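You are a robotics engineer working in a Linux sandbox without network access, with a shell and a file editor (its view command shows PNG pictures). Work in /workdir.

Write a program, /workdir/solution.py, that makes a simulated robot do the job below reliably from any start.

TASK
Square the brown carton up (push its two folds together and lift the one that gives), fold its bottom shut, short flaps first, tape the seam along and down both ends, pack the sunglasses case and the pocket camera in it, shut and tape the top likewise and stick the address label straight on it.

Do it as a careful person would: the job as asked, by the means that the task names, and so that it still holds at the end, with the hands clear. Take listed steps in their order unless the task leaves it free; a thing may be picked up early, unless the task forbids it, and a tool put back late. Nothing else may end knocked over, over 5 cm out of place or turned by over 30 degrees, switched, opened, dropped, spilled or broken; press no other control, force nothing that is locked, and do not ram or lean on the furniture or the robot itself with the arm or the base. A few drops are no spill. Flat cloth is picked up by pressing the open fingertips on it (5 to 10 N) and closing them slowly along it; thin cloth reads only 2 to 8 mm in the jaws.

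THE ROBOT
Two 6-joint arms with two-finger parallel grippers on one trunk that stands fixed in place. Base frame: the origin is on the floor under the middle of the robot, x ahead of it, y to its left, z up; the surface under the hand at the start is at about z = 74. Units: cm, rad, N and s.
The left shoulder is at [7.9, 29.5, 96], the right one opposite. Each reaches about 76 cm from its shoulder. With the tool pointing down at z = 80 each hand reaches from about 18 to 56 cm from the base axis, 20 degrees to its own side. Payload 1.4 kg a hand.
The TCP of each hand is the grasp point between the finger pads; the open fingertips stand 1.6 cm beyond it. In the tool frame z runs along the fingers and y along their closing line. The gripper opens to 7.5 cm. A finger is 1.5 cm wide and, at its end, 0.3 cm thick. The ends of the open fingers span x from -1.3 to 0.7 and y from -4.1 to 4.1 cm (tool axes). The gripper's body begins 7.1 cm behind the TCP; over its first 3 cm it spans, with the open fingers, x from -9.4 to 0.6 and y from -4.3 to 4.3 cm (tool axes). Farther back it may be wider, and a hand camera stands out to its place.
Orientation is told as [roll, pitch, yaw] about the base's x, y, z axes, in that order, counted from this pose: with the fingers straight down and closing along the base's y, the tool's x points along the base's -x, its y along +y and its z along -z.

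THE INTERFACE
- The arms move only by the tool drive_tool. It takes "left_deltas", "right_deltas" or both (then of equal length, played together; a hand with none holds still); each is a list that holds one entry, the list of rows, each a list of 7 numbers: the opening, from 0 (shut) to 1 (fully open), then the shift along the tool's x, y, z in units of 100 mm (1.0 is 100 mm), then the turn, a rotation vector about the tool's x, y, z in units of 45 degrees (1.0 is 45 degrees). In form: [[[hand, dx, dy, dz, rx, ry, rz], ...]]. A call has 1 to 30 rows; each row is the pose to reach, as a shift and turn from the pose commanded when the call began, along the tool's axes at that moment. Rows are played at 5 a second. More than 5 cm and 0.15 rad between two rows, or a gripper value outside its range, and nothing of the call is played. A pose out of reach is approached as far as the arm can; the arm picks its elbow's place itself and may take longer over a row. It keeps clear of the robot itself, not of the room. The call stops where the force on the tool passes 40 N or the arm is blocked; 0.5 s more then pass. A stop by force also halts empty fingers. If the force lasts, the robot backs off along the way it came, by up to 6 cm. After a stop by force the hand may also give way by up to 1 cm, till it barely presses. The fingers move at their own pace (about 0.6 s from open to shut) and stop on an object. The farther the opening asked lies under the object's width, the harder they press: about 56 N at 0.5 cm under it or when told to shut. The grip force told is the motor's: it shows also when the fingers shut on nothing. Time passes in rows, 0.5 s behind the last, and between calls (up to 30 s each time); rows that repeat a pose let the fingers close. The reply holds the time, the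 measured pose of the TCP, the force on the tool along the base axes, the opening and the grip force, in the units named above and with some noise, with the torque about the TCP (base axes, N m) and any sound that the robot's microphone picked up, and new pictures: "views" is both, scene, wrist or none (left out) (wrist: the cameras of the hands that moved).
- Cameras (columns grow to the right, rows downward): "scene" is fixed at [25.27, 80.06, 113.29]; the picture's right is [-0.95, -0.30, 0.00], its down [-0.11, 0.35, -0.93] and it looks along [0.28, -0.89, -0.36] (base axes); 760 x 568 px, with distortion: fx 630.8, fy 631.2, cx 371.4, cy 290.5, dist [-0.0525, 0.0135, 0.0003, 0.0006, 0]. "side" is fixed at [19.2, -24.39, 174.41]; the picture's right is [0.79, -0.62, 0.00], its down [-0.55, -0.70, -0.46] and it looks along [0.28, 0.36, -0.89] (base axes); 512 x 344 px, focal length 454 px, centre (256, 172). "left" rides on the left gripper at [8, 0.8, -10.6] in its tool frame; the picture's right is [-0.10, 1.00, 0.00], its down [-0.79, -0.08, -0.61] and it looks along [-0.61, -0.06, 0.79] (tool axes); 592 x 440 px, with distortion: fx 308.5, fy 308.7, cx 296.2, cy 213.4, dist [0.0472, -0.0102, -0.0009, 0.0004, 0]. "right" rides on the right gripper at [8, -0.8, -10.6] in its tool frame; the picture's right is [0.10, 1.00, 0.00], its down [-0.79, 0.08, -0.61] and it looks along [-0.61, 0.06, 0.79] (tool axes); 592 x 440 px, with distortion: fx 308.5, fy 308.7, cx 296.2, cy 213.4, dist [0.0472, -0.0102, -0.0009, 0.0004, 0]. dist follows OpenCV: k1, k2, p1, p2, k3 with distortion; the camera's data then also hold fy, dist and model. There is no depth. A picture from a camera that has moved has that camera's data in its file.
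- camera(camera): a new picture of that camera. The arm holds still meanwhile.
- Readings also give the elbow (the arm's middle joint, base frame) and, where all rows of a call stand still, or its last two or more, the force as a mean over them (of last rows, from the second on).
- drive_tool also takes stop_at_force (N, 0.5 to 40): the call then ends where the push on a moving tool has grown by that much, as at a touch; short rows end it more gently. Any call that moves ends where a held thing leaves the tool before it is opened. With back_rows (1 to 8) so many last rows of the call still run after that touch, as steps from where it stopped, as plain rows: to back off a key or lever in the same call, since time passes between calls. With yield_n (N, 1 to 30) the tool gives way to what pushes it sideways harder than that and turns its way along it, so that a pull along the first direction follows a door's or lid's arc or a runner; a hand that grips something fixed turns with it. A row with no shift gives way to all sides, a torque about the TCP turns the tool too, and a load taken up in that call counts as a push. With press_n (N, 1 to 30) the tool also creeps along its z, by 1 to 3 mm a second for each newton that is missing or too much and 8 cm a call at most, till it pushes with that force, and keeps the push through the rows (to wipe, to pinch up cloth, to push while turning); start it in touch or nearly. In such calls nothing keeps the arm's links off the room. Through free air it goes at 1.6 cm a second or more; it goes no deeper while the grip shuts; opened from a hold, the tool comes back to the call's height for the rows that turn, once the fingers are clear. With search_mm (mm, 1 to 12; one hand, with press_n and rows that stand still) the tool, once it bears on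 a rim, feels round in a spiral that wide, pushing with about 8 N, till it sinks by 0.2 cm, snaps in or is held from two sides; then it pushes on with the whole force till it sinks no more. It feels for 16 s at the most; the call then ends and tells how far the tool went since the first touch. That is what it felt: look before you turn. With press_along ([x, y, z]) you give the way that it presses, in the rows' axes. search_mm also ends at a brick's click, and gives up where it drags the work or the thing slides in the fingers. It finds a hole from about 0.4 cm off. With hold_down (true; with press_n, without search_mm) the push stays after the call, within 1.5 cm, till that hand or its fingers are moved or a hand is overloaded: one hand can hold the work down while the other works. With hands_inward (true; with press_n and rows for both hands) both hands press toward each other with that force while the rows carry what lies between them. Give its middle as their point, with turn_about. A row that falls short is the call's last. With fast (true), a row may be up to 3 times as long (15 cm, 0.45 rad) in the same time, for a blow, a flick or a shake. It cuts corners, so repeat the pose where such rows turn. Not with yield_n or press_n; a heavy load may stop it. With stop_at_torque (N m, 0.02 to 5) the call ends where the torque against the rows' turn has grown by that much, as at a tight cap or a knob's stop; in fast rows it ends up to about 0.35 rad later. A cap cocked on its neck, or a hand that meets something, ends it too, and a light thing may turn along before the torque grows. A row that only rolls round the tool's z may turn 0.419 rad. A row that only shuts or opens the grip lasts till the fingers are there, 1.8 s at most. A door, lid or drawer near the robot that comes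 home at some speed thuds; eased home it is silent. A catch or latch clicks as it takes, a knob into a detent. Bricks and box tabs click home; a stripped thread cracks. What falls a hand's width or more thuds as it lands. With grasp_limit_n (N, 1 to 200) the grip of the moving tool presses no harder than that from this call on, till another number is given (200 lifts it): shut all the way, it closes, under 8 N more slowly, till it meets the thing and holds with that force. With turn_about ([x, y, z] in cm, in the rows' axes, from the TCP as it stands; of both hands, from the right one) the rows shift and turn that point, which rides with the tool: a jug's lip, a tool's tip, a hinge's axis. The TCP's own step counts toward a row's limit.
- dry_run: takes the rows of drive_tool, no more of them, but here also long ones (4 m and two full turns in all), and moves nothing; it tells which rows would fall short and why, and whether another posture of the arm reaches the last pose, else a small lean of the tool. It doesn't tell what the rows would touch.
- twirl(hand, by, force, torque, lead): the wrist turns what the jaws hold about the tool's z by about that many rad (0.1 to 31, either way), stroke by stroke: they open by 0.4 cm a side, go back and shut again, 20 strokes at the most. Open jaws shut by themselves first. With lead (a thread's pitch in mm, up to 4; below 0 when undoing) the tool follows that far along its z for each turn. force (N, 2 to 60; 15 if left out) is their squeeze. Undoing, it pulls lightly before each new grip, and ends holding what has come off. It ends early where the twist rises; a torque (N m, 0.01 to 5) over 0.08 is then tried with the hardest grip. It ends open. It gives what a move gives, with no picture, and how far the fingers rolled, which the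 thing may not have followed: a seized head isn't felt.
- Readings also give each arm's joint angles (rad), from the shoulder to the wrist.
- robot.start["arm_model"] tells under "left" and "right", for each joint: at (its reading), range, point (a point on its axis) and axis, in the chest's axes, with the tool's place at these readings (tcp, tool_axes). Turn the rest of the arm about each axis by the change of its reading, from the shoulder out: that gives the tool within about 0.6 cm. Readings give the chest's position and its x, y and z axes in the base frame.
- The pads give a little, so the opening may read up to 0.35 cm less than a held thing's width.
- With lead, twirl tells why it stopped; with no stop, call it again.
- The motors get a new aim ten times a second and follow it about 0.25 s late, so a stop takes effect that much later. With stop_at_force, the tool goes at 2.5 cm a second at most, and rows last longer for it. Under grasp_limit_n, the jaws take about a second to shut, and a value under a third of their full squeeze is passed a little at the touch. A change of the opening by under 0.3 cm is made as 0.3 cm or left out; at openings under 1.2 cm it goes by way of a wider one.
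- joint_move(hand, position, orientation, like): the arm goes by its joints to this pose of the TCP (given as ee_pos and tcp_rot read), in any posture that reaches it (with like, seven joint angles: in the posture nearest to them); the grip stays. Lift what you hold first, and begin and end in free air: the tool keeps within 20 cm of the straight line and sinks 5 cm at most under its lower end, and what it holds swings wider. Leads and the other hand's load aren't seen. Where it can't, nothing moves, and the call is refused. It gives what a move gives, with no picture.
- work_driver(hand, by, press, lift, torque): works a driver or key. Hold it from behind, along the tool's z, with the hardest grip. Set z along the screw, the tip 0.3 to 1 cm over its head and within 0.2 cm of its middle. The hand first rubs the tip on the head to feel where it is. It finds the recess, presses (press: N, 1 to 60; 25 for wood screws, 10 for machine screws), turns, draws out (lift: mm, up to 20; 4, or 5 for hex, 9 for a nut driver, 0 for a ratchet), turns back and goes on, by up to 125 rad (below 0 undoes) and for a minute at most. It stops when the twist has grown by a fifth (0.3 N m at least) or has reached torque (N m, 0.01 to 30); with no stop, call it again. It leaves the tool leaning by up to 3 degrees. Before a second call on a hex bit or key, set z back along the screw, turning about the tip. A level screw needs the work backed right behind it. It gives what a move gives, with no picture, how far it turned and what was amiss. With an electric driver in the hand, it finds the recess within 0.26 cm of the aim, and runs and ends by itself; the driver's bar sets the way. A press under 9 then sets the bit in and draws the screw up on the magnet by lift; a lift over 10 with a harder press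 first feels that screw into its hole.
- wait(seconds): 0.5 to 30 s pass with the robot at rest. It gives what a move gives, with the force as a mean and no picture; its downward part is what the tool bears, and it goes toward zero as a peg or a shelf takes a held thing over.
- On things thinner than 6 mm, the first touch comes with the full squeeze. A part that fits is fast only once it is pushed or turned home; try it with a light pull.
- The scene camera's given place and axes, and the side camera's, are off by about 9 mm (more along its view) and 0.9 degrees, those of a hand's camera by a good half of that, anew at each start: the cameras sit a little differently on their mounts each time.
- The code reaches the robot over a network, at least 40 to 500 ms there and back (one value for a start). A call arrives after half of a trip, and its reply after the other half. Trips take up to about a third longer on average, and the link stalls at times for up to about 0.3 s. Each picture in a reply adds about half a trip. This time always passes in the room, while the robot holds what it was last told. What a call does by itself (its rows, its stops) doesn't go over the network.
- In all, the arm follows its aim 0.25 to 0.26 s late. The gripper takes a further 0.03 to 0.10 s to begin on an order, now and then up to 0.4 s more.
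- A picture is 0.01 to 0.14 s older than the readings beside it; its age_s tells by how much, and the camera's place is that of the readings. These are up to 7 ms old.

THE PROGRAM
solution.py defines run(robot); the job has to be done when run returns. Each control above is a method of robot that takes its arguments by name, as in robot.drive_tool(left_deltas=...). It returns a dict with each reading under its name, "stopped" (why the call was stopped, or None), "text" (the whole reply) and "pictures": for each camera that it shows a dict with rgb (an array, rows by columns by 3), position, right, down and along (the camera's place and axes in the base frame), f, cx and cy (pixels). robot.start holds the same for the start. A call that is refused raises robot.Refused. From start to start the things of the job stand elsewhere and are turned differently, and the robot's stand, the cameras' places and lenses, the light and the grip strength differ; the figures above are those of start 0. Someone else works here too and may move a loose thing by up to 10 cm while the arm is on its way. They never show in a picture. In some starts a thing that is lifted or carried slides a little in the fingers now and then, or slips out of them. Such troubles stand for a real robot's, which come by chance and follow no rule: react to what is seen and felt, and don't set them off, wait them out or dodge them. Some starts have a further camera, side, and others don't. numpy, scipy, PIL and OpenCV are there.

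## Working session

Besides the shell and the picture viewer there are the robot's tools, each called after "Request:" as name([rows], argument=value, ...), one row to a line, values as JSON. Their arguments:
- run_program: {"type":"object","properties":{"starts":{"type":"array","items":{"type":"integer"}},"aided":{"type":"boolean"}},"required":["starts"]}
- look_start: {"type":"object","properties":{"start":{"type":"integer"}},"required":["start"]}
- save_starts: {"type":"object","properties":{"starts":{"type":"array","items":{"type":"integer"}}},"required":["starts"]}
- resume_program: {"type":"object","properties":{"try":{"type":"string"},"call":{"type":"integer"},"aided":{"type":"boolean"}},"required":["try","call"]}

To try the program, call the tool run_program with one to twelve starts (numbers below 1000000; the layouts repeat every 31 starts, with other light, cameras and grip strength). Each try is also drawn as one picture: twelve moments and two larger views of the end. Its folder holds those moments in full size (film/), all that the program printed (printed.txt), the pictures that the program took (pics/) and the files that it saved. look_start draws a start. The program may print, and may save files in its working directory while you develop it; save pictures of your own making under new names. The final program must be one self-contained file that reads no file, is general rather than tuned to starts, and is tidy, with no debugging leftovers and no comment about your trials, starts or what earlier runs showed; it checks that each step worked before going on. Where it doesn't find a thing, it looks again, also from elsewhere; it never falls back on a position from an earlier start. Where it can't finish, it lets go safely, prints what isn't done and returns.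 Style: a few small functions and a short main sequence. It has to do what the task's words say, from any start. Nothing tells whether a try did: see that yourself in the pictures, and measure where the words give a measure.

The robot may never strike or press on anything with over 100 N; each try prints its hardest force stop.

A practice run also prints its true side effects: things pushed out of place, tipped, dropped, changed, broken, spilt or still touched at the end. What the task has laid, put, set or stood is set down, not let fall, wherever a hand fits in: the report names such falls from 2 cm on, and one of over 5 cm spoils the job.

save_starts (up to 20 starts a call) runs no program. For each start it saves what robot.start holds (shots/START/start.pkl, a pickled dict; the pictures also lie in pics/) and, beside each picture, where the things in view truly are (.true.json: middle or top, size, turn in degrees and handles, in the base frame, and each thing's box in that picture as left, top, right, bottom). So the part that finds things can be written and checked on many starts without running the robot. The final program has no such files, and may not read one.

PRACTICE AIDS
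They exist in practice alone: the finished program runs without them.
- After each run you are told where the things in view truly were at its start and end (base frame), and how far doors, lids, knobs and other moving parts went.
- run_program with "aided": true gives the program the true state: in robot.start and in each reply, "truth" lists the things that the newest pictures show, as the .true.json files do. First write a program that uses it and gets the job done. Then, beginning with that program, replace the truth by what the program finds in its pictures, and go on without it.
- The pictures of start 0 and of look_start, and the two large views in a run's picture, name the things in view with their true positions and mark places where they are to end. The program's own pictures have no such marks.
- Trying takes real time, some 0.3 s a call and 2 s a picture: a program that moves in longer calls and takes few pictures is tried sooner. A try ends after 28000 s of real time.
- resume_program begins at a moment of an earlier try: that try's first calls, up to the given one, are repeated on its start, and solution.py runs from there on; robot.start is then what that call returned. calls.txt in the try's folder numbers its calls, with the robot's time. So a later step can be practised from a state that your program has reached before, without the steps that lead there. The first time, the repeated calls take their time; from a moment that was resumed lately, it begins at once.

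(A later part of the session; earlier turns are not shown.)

```bash
cd /workdir && cat src/a_core.py
```

```text
"""Make up the brown carton, pack it, tape it shut and label it.

Units are cm, degrees and N, in the robot's base frame.
"""
import contextlib
import functools
import itertools
import re
from typing import NamedTuple

import cv2
import numpy as np
from scipy.ndimage import map_coordinates
from scipy.spatial.transform import Rotation

X, Y, Z = np.eye(3)
ZERO = np.zeros(3)
TABLE = 74.0


class Trouble(Exception):
    """A step did not work."""


def expect(condition, complaint):
    if not condition and not MOCK:
        raise Trouble(complaint)


# ---------------------------------------------------------------- geometry

def vec(*parts):
    return np.array(parts, float)


def norm(v):
    return float(np.linalg.norm(v))


def unit(v):
    return np.asarray(v, float) / norm(v)


def cosd(angle):
    return np.cos(np.radians(angle))


def sind(angle):
    return np.sin(np.radians(angle))


def wrap(angle, period=360):
    return (angle + period / 2) % period - period / 2


def heading(v):
    return float(np.degrees(np.arctan2(v[1], v[0])))


def turn(axis, angle):
    x, y, z = axis
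    K = np.array([[0, -z, y], [z, 0, -x], [-y, x, 0]])
    return np.eye(3) + sind(angle) * K + (1 - cosd(angle)) * K @ K


def rotvec(R):
    return Rotation.from_matrix(R).as_rotvec()


def matrix(rotation_vector):
    return Rotation.from_rotvec(rotation_vector).as_matrix()


class Frame(NamedTuple):
    """Where a thing is: a point of it and its axes."""
    p: np.ndarray
    R: np.ndarray

    def at(self, x=0.0, y=0.0, z=0.0):
        return self.p + self.R @ vec(x, y, z)

    def local(self, points):
        return (points - self.p) @ self.R

    def moved(self, x=0.0, y=0.0, z=0.0):
        return Frame(self.at(x, y, z), self.R)

    def turned(self, angle):
        return Frame(self.p, turn(Z, angle) @ self.R)

    def child(self, inner):
        """A frame that is given in this one's axes."""
        return Frame(self.at(*inner.p), self.R @ inner.R)

    def inverse(self):
        return Frame(-self.p @ self.R, self.R.T)

    def near(self, other, distance, angle):
        return norm((self.p - other.p)[:2]) < distance and abs(wrap(self.yaw - other.yaw)) < angle

    @property
    def yaw(self):
        return heading(self.R[:, 0])


def level(x, y, z, yaw):
    return Frame(vec(x, y, z), turn(Z, yaw))


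def nudge(numbers):
    """A frame from a shift and a rotation vector."""
    return Frame(numbers[:3], matrix(np.radians(numbers[3:])))


def camera_frame(picture):
    return Frame(vec(*picture["position"]), matrix(rotvec(np.column_stack([picture[axis] for axis in ("right", "down", "along")]))))


# ---------------------------------------------------------------- the arms

DOWN = np.diag([-1.0, 1.0, -1.0])
FINGERTIP, WRIST = vec(0, 0, 1.6), vec(-4.4, 0, -16.6)
UPPER_ARM, FOREARM, WRIST_LINK = 26.4, 25.23, 7.4
JOINT_LOW, JOINT_HIGH = vec(-140, -88, -20, -74.2, -88, -118), vec(140, 118, 161, 101.8, 88, 118)
JOINT_STIFFNESS = vec(140, 140, 140, 17.5, 17.5, 17.5)    # N cm per degree
ERROR_SPREAD = vec(0.6, 0.4, 0.5, 2, 1.2, 3, *[0.6] * 3, *[0.35] * 6)    # joint offsets, the arm's shift, the camera's shift and turn
WIDE = 7.5
DECK = (level(0, 0, 77, 0), vec(16.5, 60, 10))    # what the arms stand on
SHOULDERS = [(level(6, y, 100, 0), vec(6, 6, 14)) for y in (-30, 30)]


class Way(NamedTuple):
    """A pose for a hand's working point, with the jaws' opening and the force to push with."""
    p: np.ndarray
    R: np.ndarray
    grip: float = None
    push: np.ndarray = ZERO

    def shifted(self, by):
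        return self._replace(p=self.p + by)

    def jaws(self, grip):
        return self._replace(grip=grip)

    def pushing(self, push):
        return self._replace(push=push)


def tool(azimuth, lean, roll=0.0):
    """Tool axes with the fingers leaning from straight down to point toward an azimuth."""
    return turn(Z, azimuth) @ turn(Y, -lean) @ turn(Z, roll) @ DOWN


def shoulder(side):
    return vec(6, 30 * side, 96)


def arm_joints(side, tcp, R):
    """Joint angles for a pose, and by about how many degrees it lies within the arm's range."""
    wrist = tcp + R @ WRIST - shoulder(side)
    swing = heading(wrist)
    M = turn(Z, -swing) @ R @ DOWN
    pitch, roll = heading((M[2, 2], M[0, 2])), heading((M[1, 1], M[1, 0]))
    lean = -np.degrees(np.arcsin(np.clip(M[1, 2], -1, 1)))
    out, up = norm(wrist[:2]) - 2 + WRIST_LINK * sind(pitch), wrist[2] + WRIST_LINK * cosd(pitch)
    span = np.hypot(out, up)
    elbow = np.degrees(np.arccos(np.clip((span ** 2 - UPPER_ARM ** 2 - FOREARM ** 2) / (2 * UPPER_ARM * FOREARM), -1, 1)))
    lift = heading((up, out)) - heading((UPPER_ARM + FOREARM * cosd(elbow), FOREARM * sind(elbow)))
    q = vec(swing, lift, elbow, pitch + 180 - lift - elbow, lean, roll)
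    return q, min((q - JOINT_LOW).min(), (JOINT_HIGH - q).min(), 4 * (UPPER_ARM + FOREARM - span))


def arm_chain(side, q):
    """The pose for joint angles, with a point on each joint's axis and the axes."""
    A = turn(Z, q[0])
    points = [shoulder(side), shoulder(side) + 2 * A[:, 0]]
    for length, slope in zip((UPPER_ARM, FOREARM, WRIST_LINK), np.cumsum(q[1:4])):
        points.append(points[-1] + length * A @ turn(Y, slope)[:, 2])
    B = A @ turn(Y, q[1:4].sum() - 180)
    C = B @ turn(X, q[4])
    R = C @ turn(Z, q[5]) @ DOWN
    axes = [Z, A[:, 1], A[:, 1], A[:, 1], B[:, 0], C[:, 2]]
    return points[-1] - R @ WRIST, R, np.array(points + points[-1:]), np.array(axes)


def beads(start, end, radius, count):
    return np.column_stack([np.linspace(start, end, count), np.full(count, radius)])


def hand_beads(side, opening):
    """Balls (x, y, z, radius in tool axes) that fill the gripper, its camera and the wrist."""
    parts = [beads((-4.4, 0, -10), (-4.4, 0, -19), 3.0, 4), beads((1, 0, -10), (8, 0, -11), 1.0, 4),
             [(8.4, 0.8 * side, -11.2, 1.8)], beads((-8, 0, -7.2), (-0.8, 0, -7.2), 1.4, 4)]
    for s in (-1, 1):
        plate, finger = s * max(3.1, opening / 2 + 1.3), s * (opening / 2 + 0.2)
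        parts += [beads((-8, plate, -7.2), (-0.8, plate, -7.2), 1.4, 4),
                  beads((-0.3, finger, 0), (-0.5, finger + 0.5 * s, -5), 0.6, 4), [(0, finger, 1.3, 0.2)],
                  beads((-1.9, finger, 0), (-8.4, finger + 0.5 * s, -5.5), 0.6, 6)]
    return np.vstack(parts)


def clearance(balls, blocks):
    """The least distance from balls to blocks, each a frame and its half sizes."""
    least = np.inf
    for frame, half in blocks:
        d = np.abs(frame.local(balls[:, :3])) - half
        least = min(least, (np.linalg.norm(d.clip(0), axis=1) + d.max(1).clip(None, 0) - balls[:, 3]).min())
    return least


def gap_between(balls, others):
    return (np.linalg.norm(balls[:, None, :3] - others[:, :3], axis=2) - balls[:, 3:] - others[:, 3]).min()


class Hand:
    """One arm: what it reads, what it was last told, and the point of it that does the work."""

    def __init__(self, rig, name, side):
        self.rig, self.name, self.side = rig, name, side
        self.point, self.load, self.load_at = FINGERTIP, 0.0, ZERO
        self.way, self.aside = Way(ZERO, DOWN, WIDE), False
        self.errors = np.zeros(len(ERROR_SPREAD))
        self.grey = None    # the table as the hand's camera shows it
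        self.read(rig.robot.start)
        self.mount = self.reading.inverse().child(camera_frame(rig.robot.start["pictures"][name]))
        self.resync()

    @property
    def other(self):
        return self.rig.hands[self.side > 0]

    def read(self, reply):
        self.reading = Frame(vec(*reply[self.name + "_ee_pos"]), Rotation.from_euler("xyz", reply[self.name + "_tcp_rot"]).as_matrix() @ DOWN)
        self.tcp, self.R = self.bent(self.reading, self.errors[:6], self.errors[6:9])
        self.opening = reply[self.name + "_gripper_width"]

    def bent(self, pose, angles, shift):
        """A pose of the tool after each joint has turned a little and the whole arm has shifted."""
        q = arm_joints(self.side, *pose)[0]
        (p0, R0), (p1, R1) = arm_chain(self.side, q)[:2], arm_chain(self.side, q + angles)[:2]
        return Frame(pose.p + p1 - p0 + shift, R1 @ R0.T @ pose.R)

    def camera(self, reading, errors):
        """Where the hand's camera truly is at a reading of the tool."""
        return self.bent(reading, errors[:6], errors[6:9]).child(self.mount).child(nudge(errors[9:]))

    def look(self):
        return View(self, self.rig.call("camera", camera=self.name)["pictures"][self.name])

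    @property
    def p(self):
        return self.tcp + self.R @ self.point

    def resync(self):
        """After a stop the robot counts from where the hand is."""
        self.sent, self.bias = self.reading, ZERO
        self.way = Way(self.p, self.R, self.way.grip)

    def work_with(self, point=FINGERTIP, load=0.0, load_at=ZERO):
        """From now on ways are for this point (tool axes), and the arm bears this load."""
        self.way = self.way.shifted(self.way.R @ (point - self.point))
        self.point, self.load, self.load_at = point, load, load_at

    def joints(self, way):
        return arm_joints(self.side, way.p - way.R @ self.point, way.R)

    def balls(self, way):
        """Balls that fill the hand at a way, and the wrist's motor that stands out behind it."""
        balls = hand_beads(self.side, way.grip or 0.0)
        _, _, points, axes = arm_chain(self.side, self.joints(way)[0])
        return np.vstack([np.column_stack([(balls[:, :3] - self.point) @ way.R.T + way.p, balls[:, 3]]),
                          beads(points[4] + 3 * axes[4], points[4] + 7.6 * axes[4], 2.9, 3)])

    def ease(self, ways, blocks=()):
        """1 if the ways are well in reach and clear of the blocks, under 0 if they are not at all."""
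        return min(1.0, *(min(self.joints(w)[1] / 10, clearance(self.balls(w), [DECK, *blocks])) for w in ways))

    def command(self, way):
        """The pose to ask for, so that the soft joints come to rest at the way and push as it says."""
        tcp, R, points, axes = arm_chain(self.side, self.joints(way)[0])
        torque = np.cross(axes, tcp + R @ self.point - points) @ way.push
        torque += np.cross(axes, tcp + R @ self.load_at - points) @ Z * self.load
        return self.bent(Frame(way.p - way.R @ self.point, way.R), torque / JOINT_STIFFNESS - self.errors[:6], self.bias - self.errors[6:9])

    def between(self, a, b, share, by_joints):
        if by_joints:
            tcp, R = arm_chain(self.side, (1 - share) * self.joints(a)[0] + share * self.joints(b)[0])[:2]
            return Way(tcp + R @ self.point, R, b.grip)
        R = a.R @ matrix(share * rotvec(a.R.T @ b.R))
        return Way(a.p + share * (b.p - a.p), R, b.grip, a.push + share * (b.push - a.push))

    def rows_needed(self, a, b, step, by_joints):
        poses = [self.command(self.between(a, b, share, by_joints)) for share in np.linspace(0, 1, 5)]
        rates = [max(norm(p - p0) / step, norm(rotvec(R0.T @ R)) / 0.13) for (p0, R0), (p, R) in zip(poses, poses[1:])]
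        return max(1, int(np.ceil(4 * max(rates))))

    def send(self, poses):
        """The poses as rows, which count from the pose that was sent last."""
        (p0, R0), self.sent = self.sent, poses[-1][:2]
        return [[[float(grip / WIDE), *(R0.T @ (p - p0) / 10).tolist(), *(rotvec(R0.T @ R) * 4 / np.pi).tolist()] for p, R, grip in poses]]

    def miss(self, firmly=False):
        """By how much the hand is off its way. Unless firmly, the direction it pushes in is left out."""
        miss = self.way.p - self.p
        return miss if firmly or not self.way.push.any() else miss - miss @ unit(self.way.push) * unit(self.way.push)

    def move(self, *ways, **options):
        return self.rig.move({self: list(ways)}, **options)

    def settle(self, way, **options):
        return self.rig.settle({self: way}, **options)

    def set_jaws(self, grip, **options):
        return self.move(self.way.jaws(grip), hold=2, **options)

    def holds(self, width, within):
        """Whether the jaws come to rest on something of this width."""
        before = np.inf
        while self.opening < before - 0.05:
            before = self.opening
            self.rig.call("wait", seconds=0.5)
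        return abs(self.opening - width) < within

    def back_off(self, by):
        """Stop pushing, without dragging along what the hand touches, and move away."""
        self.bias, here = ZERO, Way(self.p, self.way.R)
        self.move(here, here, here.shifted(by), step=2)


class Rig:
    """Both arms, moved along ways."""

    def __init__(self, robot):
        self.robot, self.heard, self.moves = robot, "", 0
        self.left, self.right = self.hands = Hand(self, "left", 1), Hand(self, "right", -1)

    def call(self, name, **arguments):
        try:
            reply = getattr(self.robot, name)(**arguments)
        except self.robot.Refused as refusal:
            raise Trouble(str(refusal)) from refusal
        self.heard += f" {reply.get('heard') or ''}"
        if "left_ee_pos" in reply:
            for hand in self.hands:
                hand.read(reply)
        return reply

    def has_heard(self, sound):
        """Whether there was such a sound since this was last asked."""
        heard, self.heard = self.heard, ""
        return sound in heard

    def move(self, plans, step=3.5, hold=0, steer=0.0, firmly=False, by_joints=False, **options):
        """Play each hand's ways together. With steer, that share of the miss is made up for from then on."""
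        plans = {hand: [ways] if isinstance(ways, Way) else ways for hand, ways in plans.items()}
        rows = {hand: [] for hand in plans}
        for k in range(max(map(len, plans.values()))):
            goals = {hand: ways[min(k, len(ways) - 1)] for hand, ways in plans.items()}
            goals = {hand: way.jaws(hand.way.grip) if way.grip is None else way for hand, way in goals.items()}
            count = max(hand.rows_needed(hand.way, goal, step, by_joints) for hand, goal in goals.items())
            for hand, goal in goals.items():
                rows[hand] += [hand.between(hand.way, goal, (i + 1) / count, by_joints) for i in range(count)]
                hand.way = goal
        went = self.play({hand: ways + ways[-1:] * hold for hand, ways in rows.items()}, options)
        for hand in plans:
            hand.bias = np.clip(hand.bias + steer * hand.miss(firmly), -3, 3)
        return went

    def play(self, rows, options):
        """Tells whether all rows were in reach."""
        rows = {hand: self.within_limits(hand, ways) for hand, ways in rows.items()}
        length, self.moves = max(map(len, rows.values())), self.moves + 1
        for first in range(0, length, 30):
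            parts = {hand: (poses + poses[-1:] * length)[first:min(first + 30, length)] for hand, poses in rows.items()}
            reply = self.call("drive_tool", **{hand.name + "_deltas": hand.send(part) for hand, part in parts.items()}, **options)
            fell_short = re.search(r"out of reach.*?row (\d+)", reply["text"])
            for hand, part in parts.items():
                if reply["stopped"] or fell_short:
                    hand.resync()
                if fell_short and not reply["stopped"]:
                    hand.sent = part[int(fell_short[1]) - 1][:2]
            expect(not reply["stopped"], reply["stopped"])
            if fell_short:
                return False
        return True

    @staticmethod
    def within_limits(hand, ways):
        """The poses to send for these ways, with more put in where a step would be too long."""
        poses, (p0, R0) = [], hand.sent
        for way in ways:
            p, R = hand.command(way)
            swing = rotvec(R0.T @ R)
            count = int(max(norm(p - p0) / 4.8, norm(swing) / 0.145)) + 1
            poses += [(p0 + (p - p0) * i / count, R0 @ matrix(swing * i / count), way.grip) for i in range(1, count + 1)]
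            p0, R0 = p, R
        return poses

    def settle(self, goals, within=0.2, tries=3, firmly=False, **options):
        """Go to the ways and correct until the readings agree with them."""
        for _ in range(tries):
            if not self.move(goals, hold=1, steer=0.8, firmly=firmly, **options):
                return False
            if all(norm(hand.miss(firmly)) < within for hand in goals):
                break
        return True

    def travel(self, plans, must_arrive=True):
        """A long way through free air."""
        if all(norm(way.p - hand.way.p) + norm(way.R - hand.way.R) < 0.01 and way.grip == hand.way.grip for hand, way in plans.items()):
            return
        for hand in plans:
            hand.bias = ZERO
        expect(self.move(plans, by_joints=True) or not must_arrive, "an arm fell short of its way")
        for hand in plans:
            if not hand.load and (norm(hand.miss()) > 1 or norm(rotvec(hand.R.T @ hand.way.R)) > 0.05):
                self.call("wait", seconds=1)
                hand.resync()


def easiest(options, ease):
    """The first of the options that is easy enough, or else the easiest."""
    best, best_ease = None, -np.inf
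    for option in options:
        value = ease(*option)
        if value > best_ease:
            best, best_ease = option, value
        if value >= 1:
            break
    return best
```

```bash
cd /workdir && cat src/b3_job.py; cat dev/x9.py
```

```text
# ---------------------------------------------------------------- finding the things

def viewing_way(point, azimuth, slant, distance, roll=0.0):
    """A pose that has a point in the free half of the hand's picture."""
    sight = tool(azimuth, slant, roll)
    R = sight @ turn(Y, 17)
    return Way(point - distance * sight[:, 2] + R @ vec(-8, 0, 12.2), R, WIDE)


def safe_to_look(job, hand, way):
    """Whether a hand can go to a way, well over the things on the table and away from the robot itself."""
    q, margin = hand.joints(way)
    if margin < 9 or q[2] > 116:
        return False
    balls = hand.balls(way)
    return ((balls[:, 2] - balls[:, 3]).min() > 92 and balls[:, 0].max() < 56 and clearance(balls, SHOULDERS) > 2
            and clearance(balls, job.carton_space()) > 2 and gap_between(balls, hand.other.balls(rest_way(hand.other, 15))) > 6)


def varied_viewpoints(job, hand, point, count):
    """Poses to see a point from that differ as much as they can in every joint, in the order of the wrist's roll."""
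    options = itertools.product(range(-180, 180, 20), (20, 35, 50, 62), (36, 46), (-90, -45, 0, 45, 90))
    ways = [way for way in (viewing_way(point, *option) for option in options) if safe_to_look(job, hand, way)]
    angles = np.array([hand.joints(way)[0] for way in ways])
    scaled, chosen = angles / angles.std(0), [0]
    while len(chosen) < count:
        chosen.append(np.linalg.norm(scaled[:, None] - scaled[chosen], axis=2).min(1).argmax())
    return [ways[k] for k in sorted(chosen, key=lambda k: angles[k, 5])]


def next_viewpoint(job, hands, point, views):
    """The handiest hand and pose to see a point from, well away from where the views were taken."""
    options = itertools.product(range(-120, 121, 15), (20, 32, 44, 56), (36, 44, 52), (0, -45, 45))
    for (aside, *more), hand in itertools.product(sorted(options, key=lambda option: abs(option - vec(0, 30, 44, 0)) @ (1, 2, 2, 0.7)), hands):
        way = viewing_way(point, heading(point - shoulder(hand.side)) + aside, *more)
        if all(norm(way.p - view.reading.at(*FINGERTIP)) > 9 for view in views[-3:]) and safe_to_look(job, hand, way):
            return hand, way
    return hands[0], rest_way(hands[0], -10)


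def view_from(job, hand, way):
    job.rig.travel({hand: way, hand.other: rest_way(hand.other, 15)}, must_arrive=False)
    return take_views(job.rig, [hand])


def take_views(rig, hands):
    rig.call("wait", seconds=0.6)
    return [hand.look() for hand in hands]


def calibrate(rig, views, flat):
    """Work out the arms' errors from views of the flat carton. Tells where it lies and how well each view agrees."""
    def sighting(view):
        """The carton's edges in one view, wherever the arm's errors have put them."""
        rough = search(tube_parts, flat, [view], 7, range(-12, 13, 3))[0]

        def scene(numbers):
            return tube_parts(rough.child(nudge(numbers)))
        return view.edges(scene(fit(scene, np.zeros(6), (2, 2, 1, 3, 3, 3), [view])[0]), 3)

    def scene(numbers):
        for view in views:
            view.camera = view.hand.camera(view.reading, numbers[3:].reshape(2, -1)[int(view.hand.side < 0)])
        return corners_of(tube_parts(level(*numbers[:2], TABLE, numbers[2])))

    def misses(numbers):
        corners = scene(numbers)
        return np.concatenate([found.misses(view, corners) for found, view in zip(edges, views)])
    spread = np.r_[10, 10, 20, ERROR_SPREAD, ERROR_SPREAD] / 4    # edge points share their errors, so they count for less
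    numbers = guess = np.r_[flat.p[:2], flat.yaw, np.zeros(len(spread) - 3)]
    edges = [sighting(view) for view in views]
    for scale in (20, 6, 2, 0.7, 0.7):
        numbers = solve(misses, numbers, guess, spread, scale, rounds=1)
        corners, flat = scene(numbers), level(*numbers[:2], TABLE, numbers[2])
        if scale <= 2:
            edges = [view.edges(tube_parts(flat), 3 + scale) for view in views]
    for hand, errors in zip(rig.hands, numbers[3:].reshape(2, -1)):
        hand.errors = errors
    return flat, vec(*(found.agreeing(view, corners) for found, view in zip(edges, views)))



def table_edge(views):
    """How far ahead of the robot the pale table begins."""
    xs = np.arange(14, 42, 0.5)
    rows = [np.linspace((x, -15, TABLE), (x, 40, TABLE), 100) for x in xs]
    pale, in_sight = np.transpose([sum(view.share("white", row) for view in views) for row in rows])
    shares = pale / (in_sight + 20)
    return xs[(shares[3:] - shares[:-3]).argmax()] + 0.75


class Job:
    """The robot, and what it knows of the things on the table."""

    def __init__(self, robot):
        self.rig = Rig(robot)
        self.carton = self.gun = self.gun_home = self.gun_board = self.tray = self.feeder = self.leaflet = self.edge = self.spot = self.tape_spot = None
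        self.loose = {}    # what still lies on the tray
        self.opened = 2.0    # the angle between the carton's walls
        self.flaps = np.zeros(4)    # how far the left, right, far and near flap are folded in
        self.carton_seen_at = None    # after how many moves

    def is_shut(self):
        return self.flaps[2:].min() > 80

    def carton_space(self):
        """A block that holds the carton and its flaps."""
        if self.carton is None:
            return []
        top = self.carton.p[2] + (FLAP * cosd(self.flaps.min()) if self.carton.p[2] > TABLE else SHORT * sind(self.opened) + 1)
        return [(level(*self.carton.p[:2], TABLE, self.carton.yaw), vec(13, 13, top - TABLE))]

    def blocks(self, but=None):
        """What the hands have to keep clear of."""
        blocks = [*self.boards(), (self.leaflet, vec(5, 26, 15)),
                  (self.feeder.moved(2.9, 0, -3.8), vec(5.4, 5.9, 3.75)), (self.feeder.moved(-2.85, 0, -0.15), vec(0.35, 4.8, 0.1))]
        blocks += [(frame, SIZES[name] / 2) for name, frame in self.loose.items() if name != but]
        blocks += [(Frame(self.gun.at(*ROLL), turn(Z, angle)), vec(4.9, 2.7, 2.9)) for angle in (0, 60, 120)]
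        return blocks + [(self.gun.moved(-9.3, -1.7), vec(6, 1.1, 1.7)), (self.gun.moved(11, -3.5), vec(4.3, 2.8, 2.9))]

    def boards(self):
        return [(self.tray, TRAY), (self.gun_board, GUN_BOARD)]

    def room_around(self, spot, half):
        """How far a rectangle on the table is from the tray and the tape gun's board."""
        grid = itertools.product(np.linspace(-half[0], half[0], 7), np.linspace(-half[1], half[1], 9), TRAY[2:])
        return clearance(np.pad(spot.p + np.array(list(grid)) @ spot.R.T, ((0, 0), (0, 1))), self.boards())

    def is_free(self, spot, from_edge, from_tray):
        """Whether the carton can stand on a spot."""
        return spot.p[0] >= self.edge + from_edge and self.room_around(spot, CARTON) > from_tray

    def free_spot(self, x, yaw):
        """The place nearest to the robot's middle where the carton can stand."""
        return easiest([(level(x, y, TABLE, yaw),) for y in np.arange(0, 20, 0.5)], lambda spot: self.is_free(spot, 0, 2.5))[0]

    def find(self, what, model, guess, hands, enough=0.62, **options):
        """Look for a thing from one place after another, till it is plain or two looks agree. Two hands look first from where they rest."""
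        views, aim = [], guess
        for _ in range(7):
            views += view_from(self, *next_viewpoint(self, hands, aim.p, views)) if views or len(hands) == 1 else take_views(self.rig, hands)
            frame, shape, share = locate(model, guess, views[-3:], **options)
            self.seen(what, frame, shape, share, views[-3:], model)
            if share > enough or share > 0.45 and aim is not guess and frame.near(aim, 0.7, 4):
                self.rig.travel({hand: rest_way(hand) for hand in self.rig.hands})
                return frame, shape, views[-3:]
            aim = frame if share > 0.35 else guess
        raise Trouble(f"the {what} was not found")

    def find_lying(self, angles, foot=FLAP):
        """Where the carton lies, and how far it is open: about one of the angles."""
        if self.carton_seen_at != self.rig.moves:
            self.carton, (self.opened,), _ = self.find("lying carton", functools.partial(tube_parts, foot=foot), level(*self.carton.p[:2], TABLE, self.carton.yaw),
                                                       self.rig.hands, shapes=[(angle,) for angle in angles], slack=(3,))
            self.carton_seen_at = self.rig.moves
        return self.carton

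    def find_upright(self):
        """Where the carton stands. A flap that plainly stands otherwise than expected is noted."""
        if self.carton_seen_at != self.rig.moves:
            self.carton, shape, views = self.find("carton", carton_parts, self.carton, self.rig.hands, shapes=[(0, *self.flaps)], slack=CARTON_SLACK)
            self.carton_seen_at = self.rig.moves
            for k, others in enumerate([] if self.is_shut() else [(0, 28, 86)] * 2 + [(0, 52)] * 2):
                angles = (shape[k + 1], *others)
                scores = [sum(view.agreement(carton_parts(self.carton, *shape[:k + 1], angle, *shape[k + 2:]), ZERO[None])[0] for view in views) for angle in angles]
                if max(scores) > scores[0] + 7:
                    self.flaps[k] = angles[np.argmax(scores)]
                    self.note("FLAP", k, vec(*scores))
        return self.carton

    def find_gun(self):
        self.gun = self.find("tape gun", gun_parts, self.gun, [self.rig.left], 0.75)[0]
        return self.gun

    def find_loose(self, name):
        self.loose[name] = self.find(name, MODELS[name], self.loose[name], [self.rig.right])[0]
        return self.loose[name]

    def expect_unmoved(self, hand, what, frame):
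        """A last look at a thing, from the hand that is about to take it."""
        views = [hand.look()]
        now, _, share = locate(MODELS[what], frame, views)
        self.seen(what, now, (), share, views, MODELS[what])
        expect(share < 0.5 or now.near(frame, 1.5, 10), f"the {what} has been moved")

    def find_hanging_label(self, hand, guess):
        def label(numbers):
            return guess.moved(BENDS_AT).child(nudge(numbers)).moved(-BENDS_AT)
        views = take_views(self.rig, [hand])
        numbers, shares = fit(lambda numbers: label_parts(label(numbers), BENDS_AT), np.zeros(6), (0.6, 0.6, 0.4, 8, 8, 8), views, (20, 14, 8, 5, 3))
        self.seen("hanging", label(numbers), numbers, shares[0], views, lambda frame, *_: label_parts(frame, BENDS_AT))
        expect(shares[0] > 0.25, "the label is not in the jaws")
        return label(numbers)


def get_to_know_arms(job):
    """Find the flat carton and use it to work out the arms' errors. Tells the views that were taken of it."""
    rig = job.rig
    rig.travel({hand: above(hand, hand.way, 103) for hand in rig.hands})
    for swing in (-40, -25, -55):
        rig.travel({hand: rest_way(hand, swing) for hand in rig.hands})
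        flat = search(tube_parts, level(45, 20, TABLE, 0), take_views(rig, rig.hands), 18, range(-40, 41, 5))[0]
        views = [view for hand in rig.hands for way in varied_viewpoints(job, hand, flat.at(0, -SHORT / 2), 9) for view in view_from(job, hand, way)]
        job.carton, shares = calibrate(rig, views, flat)
        job.note("calibrated", (shares * 100).round(), *(hand.errors for hand in rig.hands))
        if np.median(shares) > 0.6:
            return views
    raise Trouble("the flat carton was not found")


def survey(job):
    job.edge = table_edge(get_to_know_arms(job))
    job.gun = job.find("tape gun", gun_parts, level(45, 41, GUN_HEIGHT, 0), [job.rig.left], 0.75, span=16)[0]
    job.gun_board = job.gun.moved(0.7, 0, TABLE + TRAY[2] - GUN_HEIGHT)
    job.tray = job.find("tray", tray_parts, level(48, -23, TABLE + TRAY[2], 0), [job.rig.right], 0.5, span=20, turns=range(0, 360, 10))[0]
    job.loose = on_tray(job.tray)
    job.feeder = job.loose["label"]
    job.leaflet = level(max(60, job.carton.p[0] + 15) + 5, job.carton.p[1] - SHORT / 2, TABLE, 0)
    job.spot, job.tape_spot = job.free_spot(max(36, job.edge + 8.5), 0), job.free_spot(max(38.5, job.edge + 10.5), TAPING_YAW)
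STEPS = [(survey,), (square_up,), (stand_up, 'job.spot', 'FLAP'), (fold_short_flaps,), (drag_to, 'job.tape_spot'), (fold_long_flaps,), (turn_gun,), (tape_seam,),
         (turn_back,), (lay_on_side,), (stand_up, 'job.spot', '0.5'), (drag_to, 'packing_spot(job)'), (pack_both,), (drag_to, 'job.spot', '3'), (fold_short_flaps,),
         (drag_to, 'job.tape_spot'), (fold_long_flaps,), (tape_seam,), (return_gun,), (stick_label,), (check_label,)]
def experiment(job):
    while job.done < (UNTIL or len(STEPS)):
        f, *a = STEPS[job.done]; job.done += 1; a = [eval(x, globals(), dict(job=job)) for x in a]
        f(job, *a) if f in (pack_both, check_label) else attempt(job, f, *a)
        job.note('== ' + f.__name__)
```

```bash
cd /workdir && cat src/f_label.py src/b0_things.py src/b2_models.py; cat dev/r dev/o dev/tr
```

```text
# ---------------------------------------------------------------- the label

OFF_SEAM = 2.3
PINCHED_AT, BENDS_AT, SAG = -4.4, -1.9, 14    # along the label; degrees that it hangs beyond the jaws' slope


class Pinch(NamedTuple):
    """How the jaws hold the label's end: turned from end-on toward a side, and sloping along it and across it."""
    turned: float
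    roll: float
    pitch: float
    twist: float

    def way(self, label):
        R = label.R @ turn(Y, self.pitch) @ tool(self.turned, 90 - self.twist, self.roll)
        return Way(label.at(PINCHED_AT, -2 * sind(self.turned), 0.1), R, 0)

    def hanging(self, way):
        """The label as it hangs from the jaws."""
        R = way.R @ tool(self.turned, 90, self.roll).T
        return Frame(way.p + R @ vec(BENDS_AT - PINCHED_AT, 2 * sind(self.turned), 0), R @ turn(Y, SAG)).moved(-BENDS_AT)

    def resting_on(self, label):
        """The shut jaws, as high as their slope lifts the end of a label that lies flat."""
        way = self.way(label)
        held = self.hanging(way)
        return way.shifted((label.p[2] - min(held.at(BENDS_AT, y)[2] for y in (-LABEL_WIDTH / 2, LABEL_WIDTH / 2))) * Z)


def label_plan(job, label, box):
    """The hand and pinch that bend the label least and reach both feeder and carton, the goal, and the pinch there."""
    blocks = [DECK, (box.moved(z=-HIGH / 2), CARTON), *job.blocks("label")]

    @functools.cache
    def laying(hand, turned, roll):
        def ease(goal, pinch):
            way = pinch.resting_on(goal)
            return min(hand.joints(way.shifted(8 * Z))[1] / 8, hand.ease([way], [(box.moved(z=-HIGH / 2 - 0.3), CARTON)]) / 0.7)
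        goals = [Frame(box.at(x, 0, 0.45), box.R @ turn(Z, -90 * hand.side)) for x in (OFF_SEAM, -OFF_SEAM)]
        options = [(goal, Pinch(turned, roll, pitch, twist)) for twist in (0, 10, 20, 30) for pitch in (25, 35, 15) for goal in goals]
        option = easiest(options, ease)
        return ease(*option), *option

    def ease(hand, pinch):
        way = pinch.way(label).jaws(2.5)
        reach = min(hand.joints(w)[1] for w in (way, way.shifted(-3 * way.R[:, 2]), way.shifted(3 * Z))) / 6
        return min(reach, clearance(hand.balls(way), blocks) / 0.1, laying(hand, *pinch[:2])[0]) if reach > 0 else reach - 10

    def awkwardness(option):
        hand, pinch = option
        return np.degrees(np.arccos(abs(pinch.way(label).R[2, 1]))) + abs(pinch.turned) / 2 + 20 * (hand.side > 0)
    pinches = itertools.product(range(-105, 106, 15), (-90, 90), (15, 25, 35), (0, 10, 20, 30))
    hand, pinch = easiest(sorted(itertools.product(job.rig.hands, itertools.starmap(Pinch, pinches)), key=awkwardness), ease)
    job.note("plan", hand.name, *pinch, round(ease(hand, pinch), 1), *laying(hand, *pinch[:2])[2][2:], round(box.local(laying(hand, *pinch[:2])[1].p)[0]), round(laying(hand, *pinch[:2])[1].yaw))
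    return hand, pinch, *laying(hand, *pinch[:2])[1:]


def take_label(job, hand, pinch, label):
    way = pinch.way(label).jaws(2.5)
    before = way.shifted(-3 * way.R[:, 2])
    approach(job, {hand: before}, 96)
    hand.settle(before)
    job.snap(hand.name)
    hand.move(way, step=1, hold=1, steer=0.5)
    job.note("at label", job.lab())
    shut = pinch.resting_on(label)
    hand.move(shut.jaws(0), step=0.5, hold=4, grasp_limit_n=20)
    job.note("pinched", job.lab())
    hand.move(shut.shifted(3 * Z), above(hand, shut, 99), step=1.5)
    job.note("lifted", job.lab())


def facing_way(hand, thing, clear_of):
    """A pose whose camera looks at a flat thing as squarely as the arm allows."""
    way = functools.partial(viewing_way, thing.p)

    def ease(*option):
        return min(hand.ease([way(*option)]), gap_between(hand.balls(way(*option)), clear_of) / 5, way(*option).p[2] - 96)
    options = itertools.product(range(0, 360, 20), (30, 42, 54), (36, 30))
    return way(*easiest(sorted(options, key=lambda option: tool(*option[:2])[:, 2] @ thing.R[:, 2]), ease))


def lay_label(job, hand, pinch, goal):
    """Line the hanging label up by the other hand's camera, set its far corner down, and lower the rest."""
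    def low_corner(label):
        downhill = -np.copysign(1, label.R[2, 1]) * label.R[:, 1]
        return label.at(LABEL_LENGTH / 2) + LABEL_WIDTH / 2 * downhill, downhill
    hover = pinch.way(goal)
    hover = hover.shifted((goal.p[2] + 3 - low_corner(pinch.hanging(hover))[0][2]) * Z)
    job.rig.travel({hand: above(hand, hover, 99)})
    hand.settle(hover)
    job.rig.travel({hand.other: facing_way(hand.other, pinch.hanging(hover), hand.balls(hover))})
    label = job.find_hanging_label(hand.other, pinch.hanging(hover))
    corner, downhill = low_corner(label)
    straighten = turn(Z, heading(goal.R[:, 1]) - heading(label.R[:, 1]))
    arm, downhill = straighten @ (hover.p - corner), straighten @ downhill
    pivot = goal.at(LABEL_LENGTH / 2) + LABEL_WIDTH / 2 * unit(downhill * (1, 1, 0))
    axis = straighten @ label.R[:, 1]
    slope = np.degrees(np.arctan2(arm @ np.cross(goal.R[:, 0], axis), -arm @ goal.R[:, 0]))
    ways = [Way(pivot + turn(axis, angle - slope) @ arm, straighten @ hover.R) for angle in np.linspace(slope, 7, 5)]
    job.note("hanging", job.lab(), heading(straighten[:, 0]), slope)
    hand.settle(ways[0].shifted(2 * Z))
    for way in ways:
        hand.move(way, step=1, hold=1, steer=0.5)
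        job.note("lay", job.lab())


def dab(hand, way):
    hand.move(way.shifted(2 * Z), hold=1, steer=0.8)
    hand.move(way.pushing(-7 * Z), step=1, hold=3)


def press_label(job, holder, goal):
    """Pin the label's far end, take the jaws off it, and press it on all over."""
    hand, point = holder.other, goal.at(3.8) + 2 * holder.way.R[:, 2] @ goal.R[:, 1] * goal.R[:, 1]
    leaving = holder.way.shifted(-3 * unit(holder.way.R[:, 2] * (1, 1, 0))).jaws(1.2)

    def ease(way):
        return min(gap_between(hand.balls(way), holder.balls(holder.way)) / 3, hand.ease([way, way.shifted(4 * Z)]))
    outward = heading(point - shoulder(hand.side))
    way, = easiest([(Way(point, tool(outward + aside, lean), 0),) for lean in (20, 35, 50) for aside in (0, 30, -30, 60, -60)], ease)
    job.rig.travel({hand: above(hand, way.shifted(-8 * way.R[:, 2]), 96)})
    dab(hand, way)
    job.note("pressed", job.lab())
    holder.set_jaws(1.2)
    holder.move(leaving, step=0.7, hold=1)
    job.note("let go", job.lab())
    holder.move(above(holder, leaving.shifted(-4 * leaving.R[:, 2] - 5 * goal.R[:, 0]), 97))
    job.rig.travel({holder: rest_way(holder, 15)})
    holder.aside = True
    for along, across in itertools.product((3.8, 0, -3.8), (-2.2, 2.2)):
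        hand.move(hand.way.pushing(ZERO).shifted(2 * Z))
        dab(hand, way._replace(p=goal.at(along, across)))
    job.note("dabbed", job.lab())
    hand.move(hand.way.pushing(ZERO).shifted(2 * Z))
    withdraw(job, hand)


def stick_label(job):
    label, box = job.find_loose("label"), job.find_upright()
    hand, taking, goal, laying = label_plan(job, label, box)
    take_label(job, hand, taking, label)
    lay_label(job, hand, laying, goal)
    press_label(job, hand, goal)
    job.label = goal


def check_label(job):
    box = job.find_upright()
    label = job.find("label", label_parts, job.label, job.rig.hands, span=4)[0]
    expect(abs(wrap(label.yaw - box.yaw, 90)) < 10 and norm(label.p - box.p) < 5, "the label does not sit straight on the carton")


# ---------------------------------------------------------------- the things

LONG, SHORT, HIGH, FLAP, BOARD = 20.0, 14.0, 10.1, 7.0, 0.35    # the carton
CARTON = vec(SHORT / 2 + BOARD, LONG / 2 + BOARD, HIGH / 2 + BOARD)
CARTON_SLACK = (4, 6, 6, 6, 6)    # degrees that its walls and flaps may stand otherwise than expected
TRAY_TOP, TRAY, GUN_BOARD = TABLE + 1.2, vec(16.5, 8.5, 0.6), vec(16.5, 7.5, 0.6)
LABEL_LENGTH, LABEL_WIDTH, LABEL_HEIGHT = 11.4, 7.6, TRAY_TOP + 7.5
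SIZES = {"case": vec(5.2, 14, 3.8), "camera": vec(5.6, 9.6, 3.4), "label": vec(LABEL_LENGTH, LABEL_WIDTH, 0.2)}
ROLL, ROLLER, HANDLE = vec(4.1, 1.0, 0), vec(14.2, -5.1, 0), vec(-6, -1.7, -0.8)    # on the tape gun
ROLLER_RADIUS, GUN_HEIGHT, GUN_WEIGHT = 1.15, TRAY_TOP + 2.9, 4.9
TAPING_YAW = -42.0


# ---------------------------------------------------------------- what the things look like

def block(colour, frame, xs, ys, zs):
    return Part(colour, frame.p + np.array(list(itertools.product(xs, ys, zs))) @ frame.R.T)


def disc(colour, frame, radius, zs):
    return Part(colour, np.array([frame.at(radius * cosd(angle), radius * sind(angle), z) for angle in range(0, 360, 15) for z in zs]))


def rounded(colour, frame, size, bevel):
    corners = [block(colour, frame, *np.outer(size / 2 - bevel * (1 - axis), (-1, 1))).corners for axis in (X, Y, Z)]
    return Part(colour, np.vstack(corners))


def tube_parts(tube, angle=2, foot=FLAP):
    """The carton lying on its front wall, opened by an angle. Its frame is under that wall's middle; foot is its far end's length."""
    def panel(y, z, slope, width, half, layer):
        frame = Frame(tube.at(0, y, z), tube.R @ turn(X, -slope))
        return [block("card", frame, (-half, half), (-width, 0), layer),
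                block("card", frame, (-half - FLAP, half + foot), (BOARD - width, -BOARD), layer)]
    under, over = (-BOARD, 0), (0, BOARD)
    bottom = [block("card", tube, (HIGH / 2,), (-LONG / 2, LONG / 2), (0, SHORT))] if foot < FLAP else []
    return (panel(LONG / 2, BOARD, 0, LONG, HIGH / 2, under) + panel(-LONG / 2, BOARD, angle, SHORT, HIGH / 2 - BOARD, under)
            + panel(LONG / 2, BOARD, angle, SHORT, HIGH / 2 - BOARD, over)
            + panel(LONG / 2 - SHORT * cosd(angle), BOARD + SHORT * sind(angle), 0, LONG, HIGH / 2, over) + bottom)


def carton_parts(box, shear, *angles):
    """The upright carton. Its frame lies amid the upper hinges; the angles are its left, right, far and near flap's."""
    across = turn(Z, shear)
    slant = np.column_stack([across[:, 0], Y, Z])
    parts = [block("card", Frame(box.p, box.R @ slant), (-CARTON[0], CARTON[0]), (-CARTON[1], CARTON[1]), (max(TABLE - box.p[2], BOARD - HIGH - FLAP), -BOARD / 2))]
    sides = [(across @ turn(Z, 90 * end), end * LONG / 2 * Y - BOARD * Z, SHORT) for end in (1, -1)]
    sides += [(turn(Z, 90 - 90 * end), end * SHORT / 2 * across[:, 0], LONG) for end in (1, -1)]
    for (outward, hinge, width), angle in zip(sides, angles):
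        flap = box.child(Frame(hinge, outward @ turn(Y, -angle)))
        parts.append(block("card", flap, (0, BOARD), (BOARD - width / 2, width / 2 - BOARD), (0, FLAP)))
    return parts


def gun_parts(gun):
    """The tape gun's handle and hub."""
    return [rounded("blue", gun.moved(-8.32, -1.69), vec(13.15, 2.14, 3.34), 0.38), disc("blue", gun.moved(*ROLL), 3.56, (2.5,))]


def tape_parts(gun):
    """The tape on the gun, from its roll to the roller."""
    return [Part("tape", corners_of([disc("tape", gun.moved(*middle), radius, (-2.4, 2.4)) for middle, radius in ((ROLL, 5.4), (ROLLER, ROLLER_RADIUS))]))]


def case_parts(case):
    return [rounded("red", case, SIZES["case"], 0.6)]


def camera_parts(camera):
    """The pocket camera's body, lens ring and flash."""
    return [block("dark", camera, (-2.7, 2.7), (-4.7, 4.7), (-1.7, 0.7)), disc("white", camera.moved(0, -1.3), 2.0, (1.6,)),
            block("white", camera, (0.6, 1.6), (2.05, 3.75), (0.8,))]


def label_parts(label, start=-LABEL_LENGTH / 2):
    return [block("white", label, (start, LABEL_LENGTH / 2), (-LABEL_WIDTH / 2, LABEL_WIDTH / 2), (0,))]


def feeder_parts(label):
    return label_parts(label) + [block("dark", label, (-2.9, 8.4), (-5.9, 5.9), (-7.5, -0.2))]


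MODELS = {"tape gun": gun_parts, "case": case_parts, "camera": camera_parts, "label": feeder_parts}


def on_tray(tray):
    """Where to begin looking for the case, the pocket camera and the label."""
    return {"case": tray.moved(-4.5, 0, 2.5), "camera": tray.moved(-12.8, 0, 2.3), "label": tray.moved(7.3, 0, 8.1)}


def tray_parts(tray):
    things = on_tray(tray)
    return [block("green", tray, (-15.8, 15.8), (-7.8, 7.8), (TRAY[2],))] + case_parts(things["case"]) + feeder_parts(things["label"])
#!/bin/bash
# r run from to [width] [grep]
awk -v a=$2 -v b=$3 '{ if (match($0,/^\[[0-9]+\]/)) n=substr($0,2,RLENGTH-2)+0; if (n>=a && n<=b) print }' /workdir/runs/$1*/out.txt | grep -E "${5:-.}" | sed 's/ bbf=90//; s/ fbf=90//; s/ lbf=90//; s/ rbf=90//; s/ lw=90//; s/w2.18//' | cut -c1-${4:-170}
#!/bin/bash
# o [width] [run prefix] [grep pattern]
n=${2:-$(ls /workdir/runs | tail -1 | cut -c1-3)}
for d in /workdir/runs/$n*; do echo "# $(basename $d)"; grep -E "${3:-.}" $d/out.txt | sed 's/ bbf=90//; s/ fbf=90//; s/ lbf=90//; s/ rbf=90//; s/ lw=90//' | cut -c1-${1:-220}; done
#!/usr/bin/env python3
# tr run n0 n1 : per-call readings and carton truth
import sys,glob,pickle,numpy as np
np.set_printoptions(precision=1,suppress=True)
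run=sorted(glob.glob('/workdir/runs/'+sys.argv[1]+'*'))[-1]; f=open(run+'/replies.pkl','rb'); T={}
while True:
    try: n,r=pickle.load(f)
    except EOFError: break
    T.update({t['name']:t for t in r.get('truth') or []})
    if int(sys.argv[2])<=n<=int(sys.argv[3]) and 'left_ee_pos' in r:
        c=T.get('brown carton',{}); o=[''.join(w[0] for w in k.split()[2:])+f"={t['now']:.0f}" for k,t in sorted(T.items()) if 'now' in t and abs(t['now'])>.5 and k.split()[2:] not in (['back','wall'],['right','wall'])]
        print(n,f"t{r['clock']:.0f}",*[f"{h[0].upper()}{np.array(r[h+'_ee_pos'])}F{np.array(r[h+'_contact_force']).round().astype(int)}w{r[h+'_gripper_width']:.1f}" for h in ('left','right')],c.get('centre'),c.get('yaw'),c.get('tilt'),*o,*[(T[k]['centre'],T[k]['yaw'],T[k].get('tilt')) for k in sys.argv[4:]],r.get('heard') or '',(r.get('stopped') or '')[:70])
```

```bash
cd /workdir && for r in 31 54 41; do echo "#### $r"; grep -n "==" runs/074_start$r/out.txt 2>/dev/null | cut -c1-60 | tail -4; done; ls; ls runs | tail -12
```

```text
#### 31
126:[424] == turn_back C[34.3,7.0,86.1]y-89t90 bbf=90 fbf=90
136:[440] == lay_on_side C[45.0,7.9,88.5]y-91t180 bbf=90 btf
141:[454] == stand_up C[44.5,4.9,79.2]y-90t90 bbf=90 btf=1 f
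144:[467] == drag_to C[43.2,8.5,79.2]y-55t90 bbf=90 fbf=90 l
#### 54
122:[402] == turn_back C[33.7,4.2,86.1]y-89t90 bbf=90 fbf=90
132:[418] == lay_on_side C[45.1,5.1,88.5]y-90t180 bbf=90 btf
137:[432] == stand_up C[44.7,2.1,79.2]y-90t90 bbf=90 btf=1 f
140:[445] == drag_to C[43.2,5.9,79.2]y-56t90 bbf=90 fbf=90 l
#### 41
126:[430] == turn_back C[39.2,11.4,86.1]y-86t90 bbf=90 fbf=9
136:[446] == lay_on_side C[47.9,12.8,88.5]y-95t180 bbf=90 bt
141:[460] == stand_up C[50.1,10.4,79.2]y-89t90 bbf=90 btf=1 
144:[473] == drag_to C[47.7,14.1,79.2]y-55t90 bbf=90 btf=1 f
__pycache__
dev
out.txt
pics
runs
shots
solution.py
src
start0
tmp
073_start31
073_start39
073_start53
073_start56
074_start31
074_start39
074_start40
074_start41
074_start53
074_start54
074_start55
074_start56
```

```bash
cd /workdir && dev/r 074_start31 455 520 230; echo; dev/r 074_start54 433 490 230; echo; dev/r 074_start41 461 520 230
```

```text
[467] seen carton [37.6 4.6] 35 [-0. 2. 3. 4. -0.] q84 err[0.4 0.2]1
[467] == drag_to C[43.2,8.5,79.2]y-55t90 lw=88
[470] seen case [64.4 -14.3] -175 q65 err[0.5 -0.3]-1
[474] seen case [64.1 -14.2] -173 q89 err[0.2 -0.2]1
pack: the fingers did not get round the case
[475] TROUBLE R[65.6 -13.8 78.9]e[-1.2 -0.4 -1.9] C[43.2,8.5,79.2]y-55t90 lw=88
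[478] STOP None ["right hand out of reach, approached as far as the arm can: row 2 (row 2: the arm can't take that pose from this posture; short by 0.9 cm and 0.0 rad)"]
[490] seen carton [37.7 4.5] 35 [0. 2. 5. 5. 5.] q84 err[0.5 0.2]0
[493] seen case [65.4 -14.2] -176 q63 err[0.6 -0.2]-3
[497] seen case [64.6 -11.7] -173 q71 err[-0.2 2.3]0
pack: the case has been moved
[497] TROUBLE R[66. -14.2 85.1]e[-0.1 0.2 -0.4] C[43.2,8.5,79.2]y-55t90 lw=88
[507] seen carton [37.5 4.6] 35 [0. 3. 2. 4. 4.] q82 err[0.3 0.3]1
[510] seen case [65.8 -14.1] 179 q59 err[1. -0.2]-8
[513] seen case [66.7 -13.9] -172 q53 err[1.9 0. ]1
[516] seen case [65.3 -14.1] -175 q67 err[0.5 -0.2]-2
[520] seen case [64.5 -11.2] -173 q71 err[-0.3 2.7]0
pack: the case has been moved
[520] TROUBLE R[65.7 -14.3 85.1]e[0. 0.4 -0.4] C[43.2,8.5,79.2]y-55t90 lw=88

[445] seen carton [38.3 1.8] 35 [-2. 0. 8. 5. 9.] q73 err[0.5 -0.3]1
[445] == drag_to C[43.2,5.9,79.2]y-56t90 lw=88
[448] seen case [57.4 -17. ] -165 q62 err[0.4 -0.4]1
[451] seen case [57.2 -17. ] -165 q82 err[0.2 -0.4]1
[455] seen case [56.9 -17.1] -165 q64 err[-0.1 -0.5]1
pack: the fingers did not get round the case
[456] TROUBLE R[57.3 -17. 79.3]e[-0.1 0. -2.4] C[43.2,5.9,79.2]y-56t90 lw=88
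[466] seen carton [38.4 1.7] 35 [-2. -1. 8. 4. 12.] q76 err[0.5 -0.3]0
[469] seen case [52.8 -18.4] -167 q35 err[0.1 -0.7]0
[472] seen case [52.7 -18.3] -167 q37 err[0. -0.6]0
[475] seen case [52.7 -18.2] -166 q34 err[-0. -0.5]1
[478] seen case [52.7 -18.1] -167 q55 err[0. -0.5]0
[481] seen case [52.7 -18.1] -167 q59 err[0. -0.4]0
[485] seen case [52.6 -18.2] -168 q49 err[-0. -0.6]-1
pack: the fingers did not get round the case
[486] TROUBLE R[52.7 -18. 82.3]e[0. -0.1 -5.6] C[43.2,5.9,79.2]y-56t90 lw=88

[473] seen carton [41.3 9.4] 35 [1. 9. 0. 4. 1.] q76 err[0.5 0.3]-0
[473] == drag_to C[47.7,14.1,79.2]y-55t90 btf=1 lw=87
[476] seen case [56.2 -16. ] -88 q79 err[0.5 -0.3]1
[480] seen case [56.1 -16.1] -89 q100 err[0.4 -0.5]0
[482] gripped [56.9, -15.2, 77.1] R[56. -16.3 76.5]e[0.2 0.3 0.2]w5.18 C[47.7,14.1,79.2]y-55t90 btf=1 lw=87
[488] over R[40.5 11.3 97.1]e[0.1 0. -0. ]w5.16 C[47.7,14.1,79.2]y-55t90 btf=1 lw=87
[489] down [41.3, 11.9, 88.9] R[40.5 11.7 89. ]e[0. -0.3 -0.9]w5.16 C[47.7,14.1,79.2]y-55t90 btf=1 lw=87
[490] down [41.4, 11.9, 83.3] R[40.7 11.7 83.4]e[0. -0.3 -0.5]w5.16 C[47.7,14.1,79.2]y-55t90 btf=1 lw=87
[491] down [41.1, 11.6, 80.0] R[40.3 11.4 80.1]e[0.2 -0.1 0.7]w5.16 C[47.7,14.1,79.2]y-55t90 btf=1 lw=87
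[492] down [41.8, 12.3, 79.4] R[41. 12.1 79.3]e[-0.4 -0.7 -2.8]w5.16 C[47.7,14.1,79.2]y-55t90 btf=1 lw=87
pack: the case did not go down into the carton
[496] TROUBLE R[56.2 -15.2 77. ]e[-0. -0.8 -0.3]w5.16 C[47.7,14.1,79.2]y-55t90 btf=1 lw=87
[506] seen carton [41.1 9.6] 35 [3. 8. -2. 4. 0.] q65 err[0.4 0.4]-0
[509] seen case [56.4 -14.7] -87 q67 err[0.5 -0.3]1
[513] seen case [56.4 -14.6] -88 q100 err[0.5 -0.2]0
[515] gripped [57.1, -13.4, 77.1] R[56.7 -14.3 77.1]e[-0.3 -0.4 -0.3]w5.4 C[47.7,14.1,79.2]y-55t90 btf=1 lw=87
[520] over R[40.3 11.5 97.2]e[0.1 0. -0.1]w5.4 C[47.7,14.1,79.2]y-55t90 btf=1 lw=87
```

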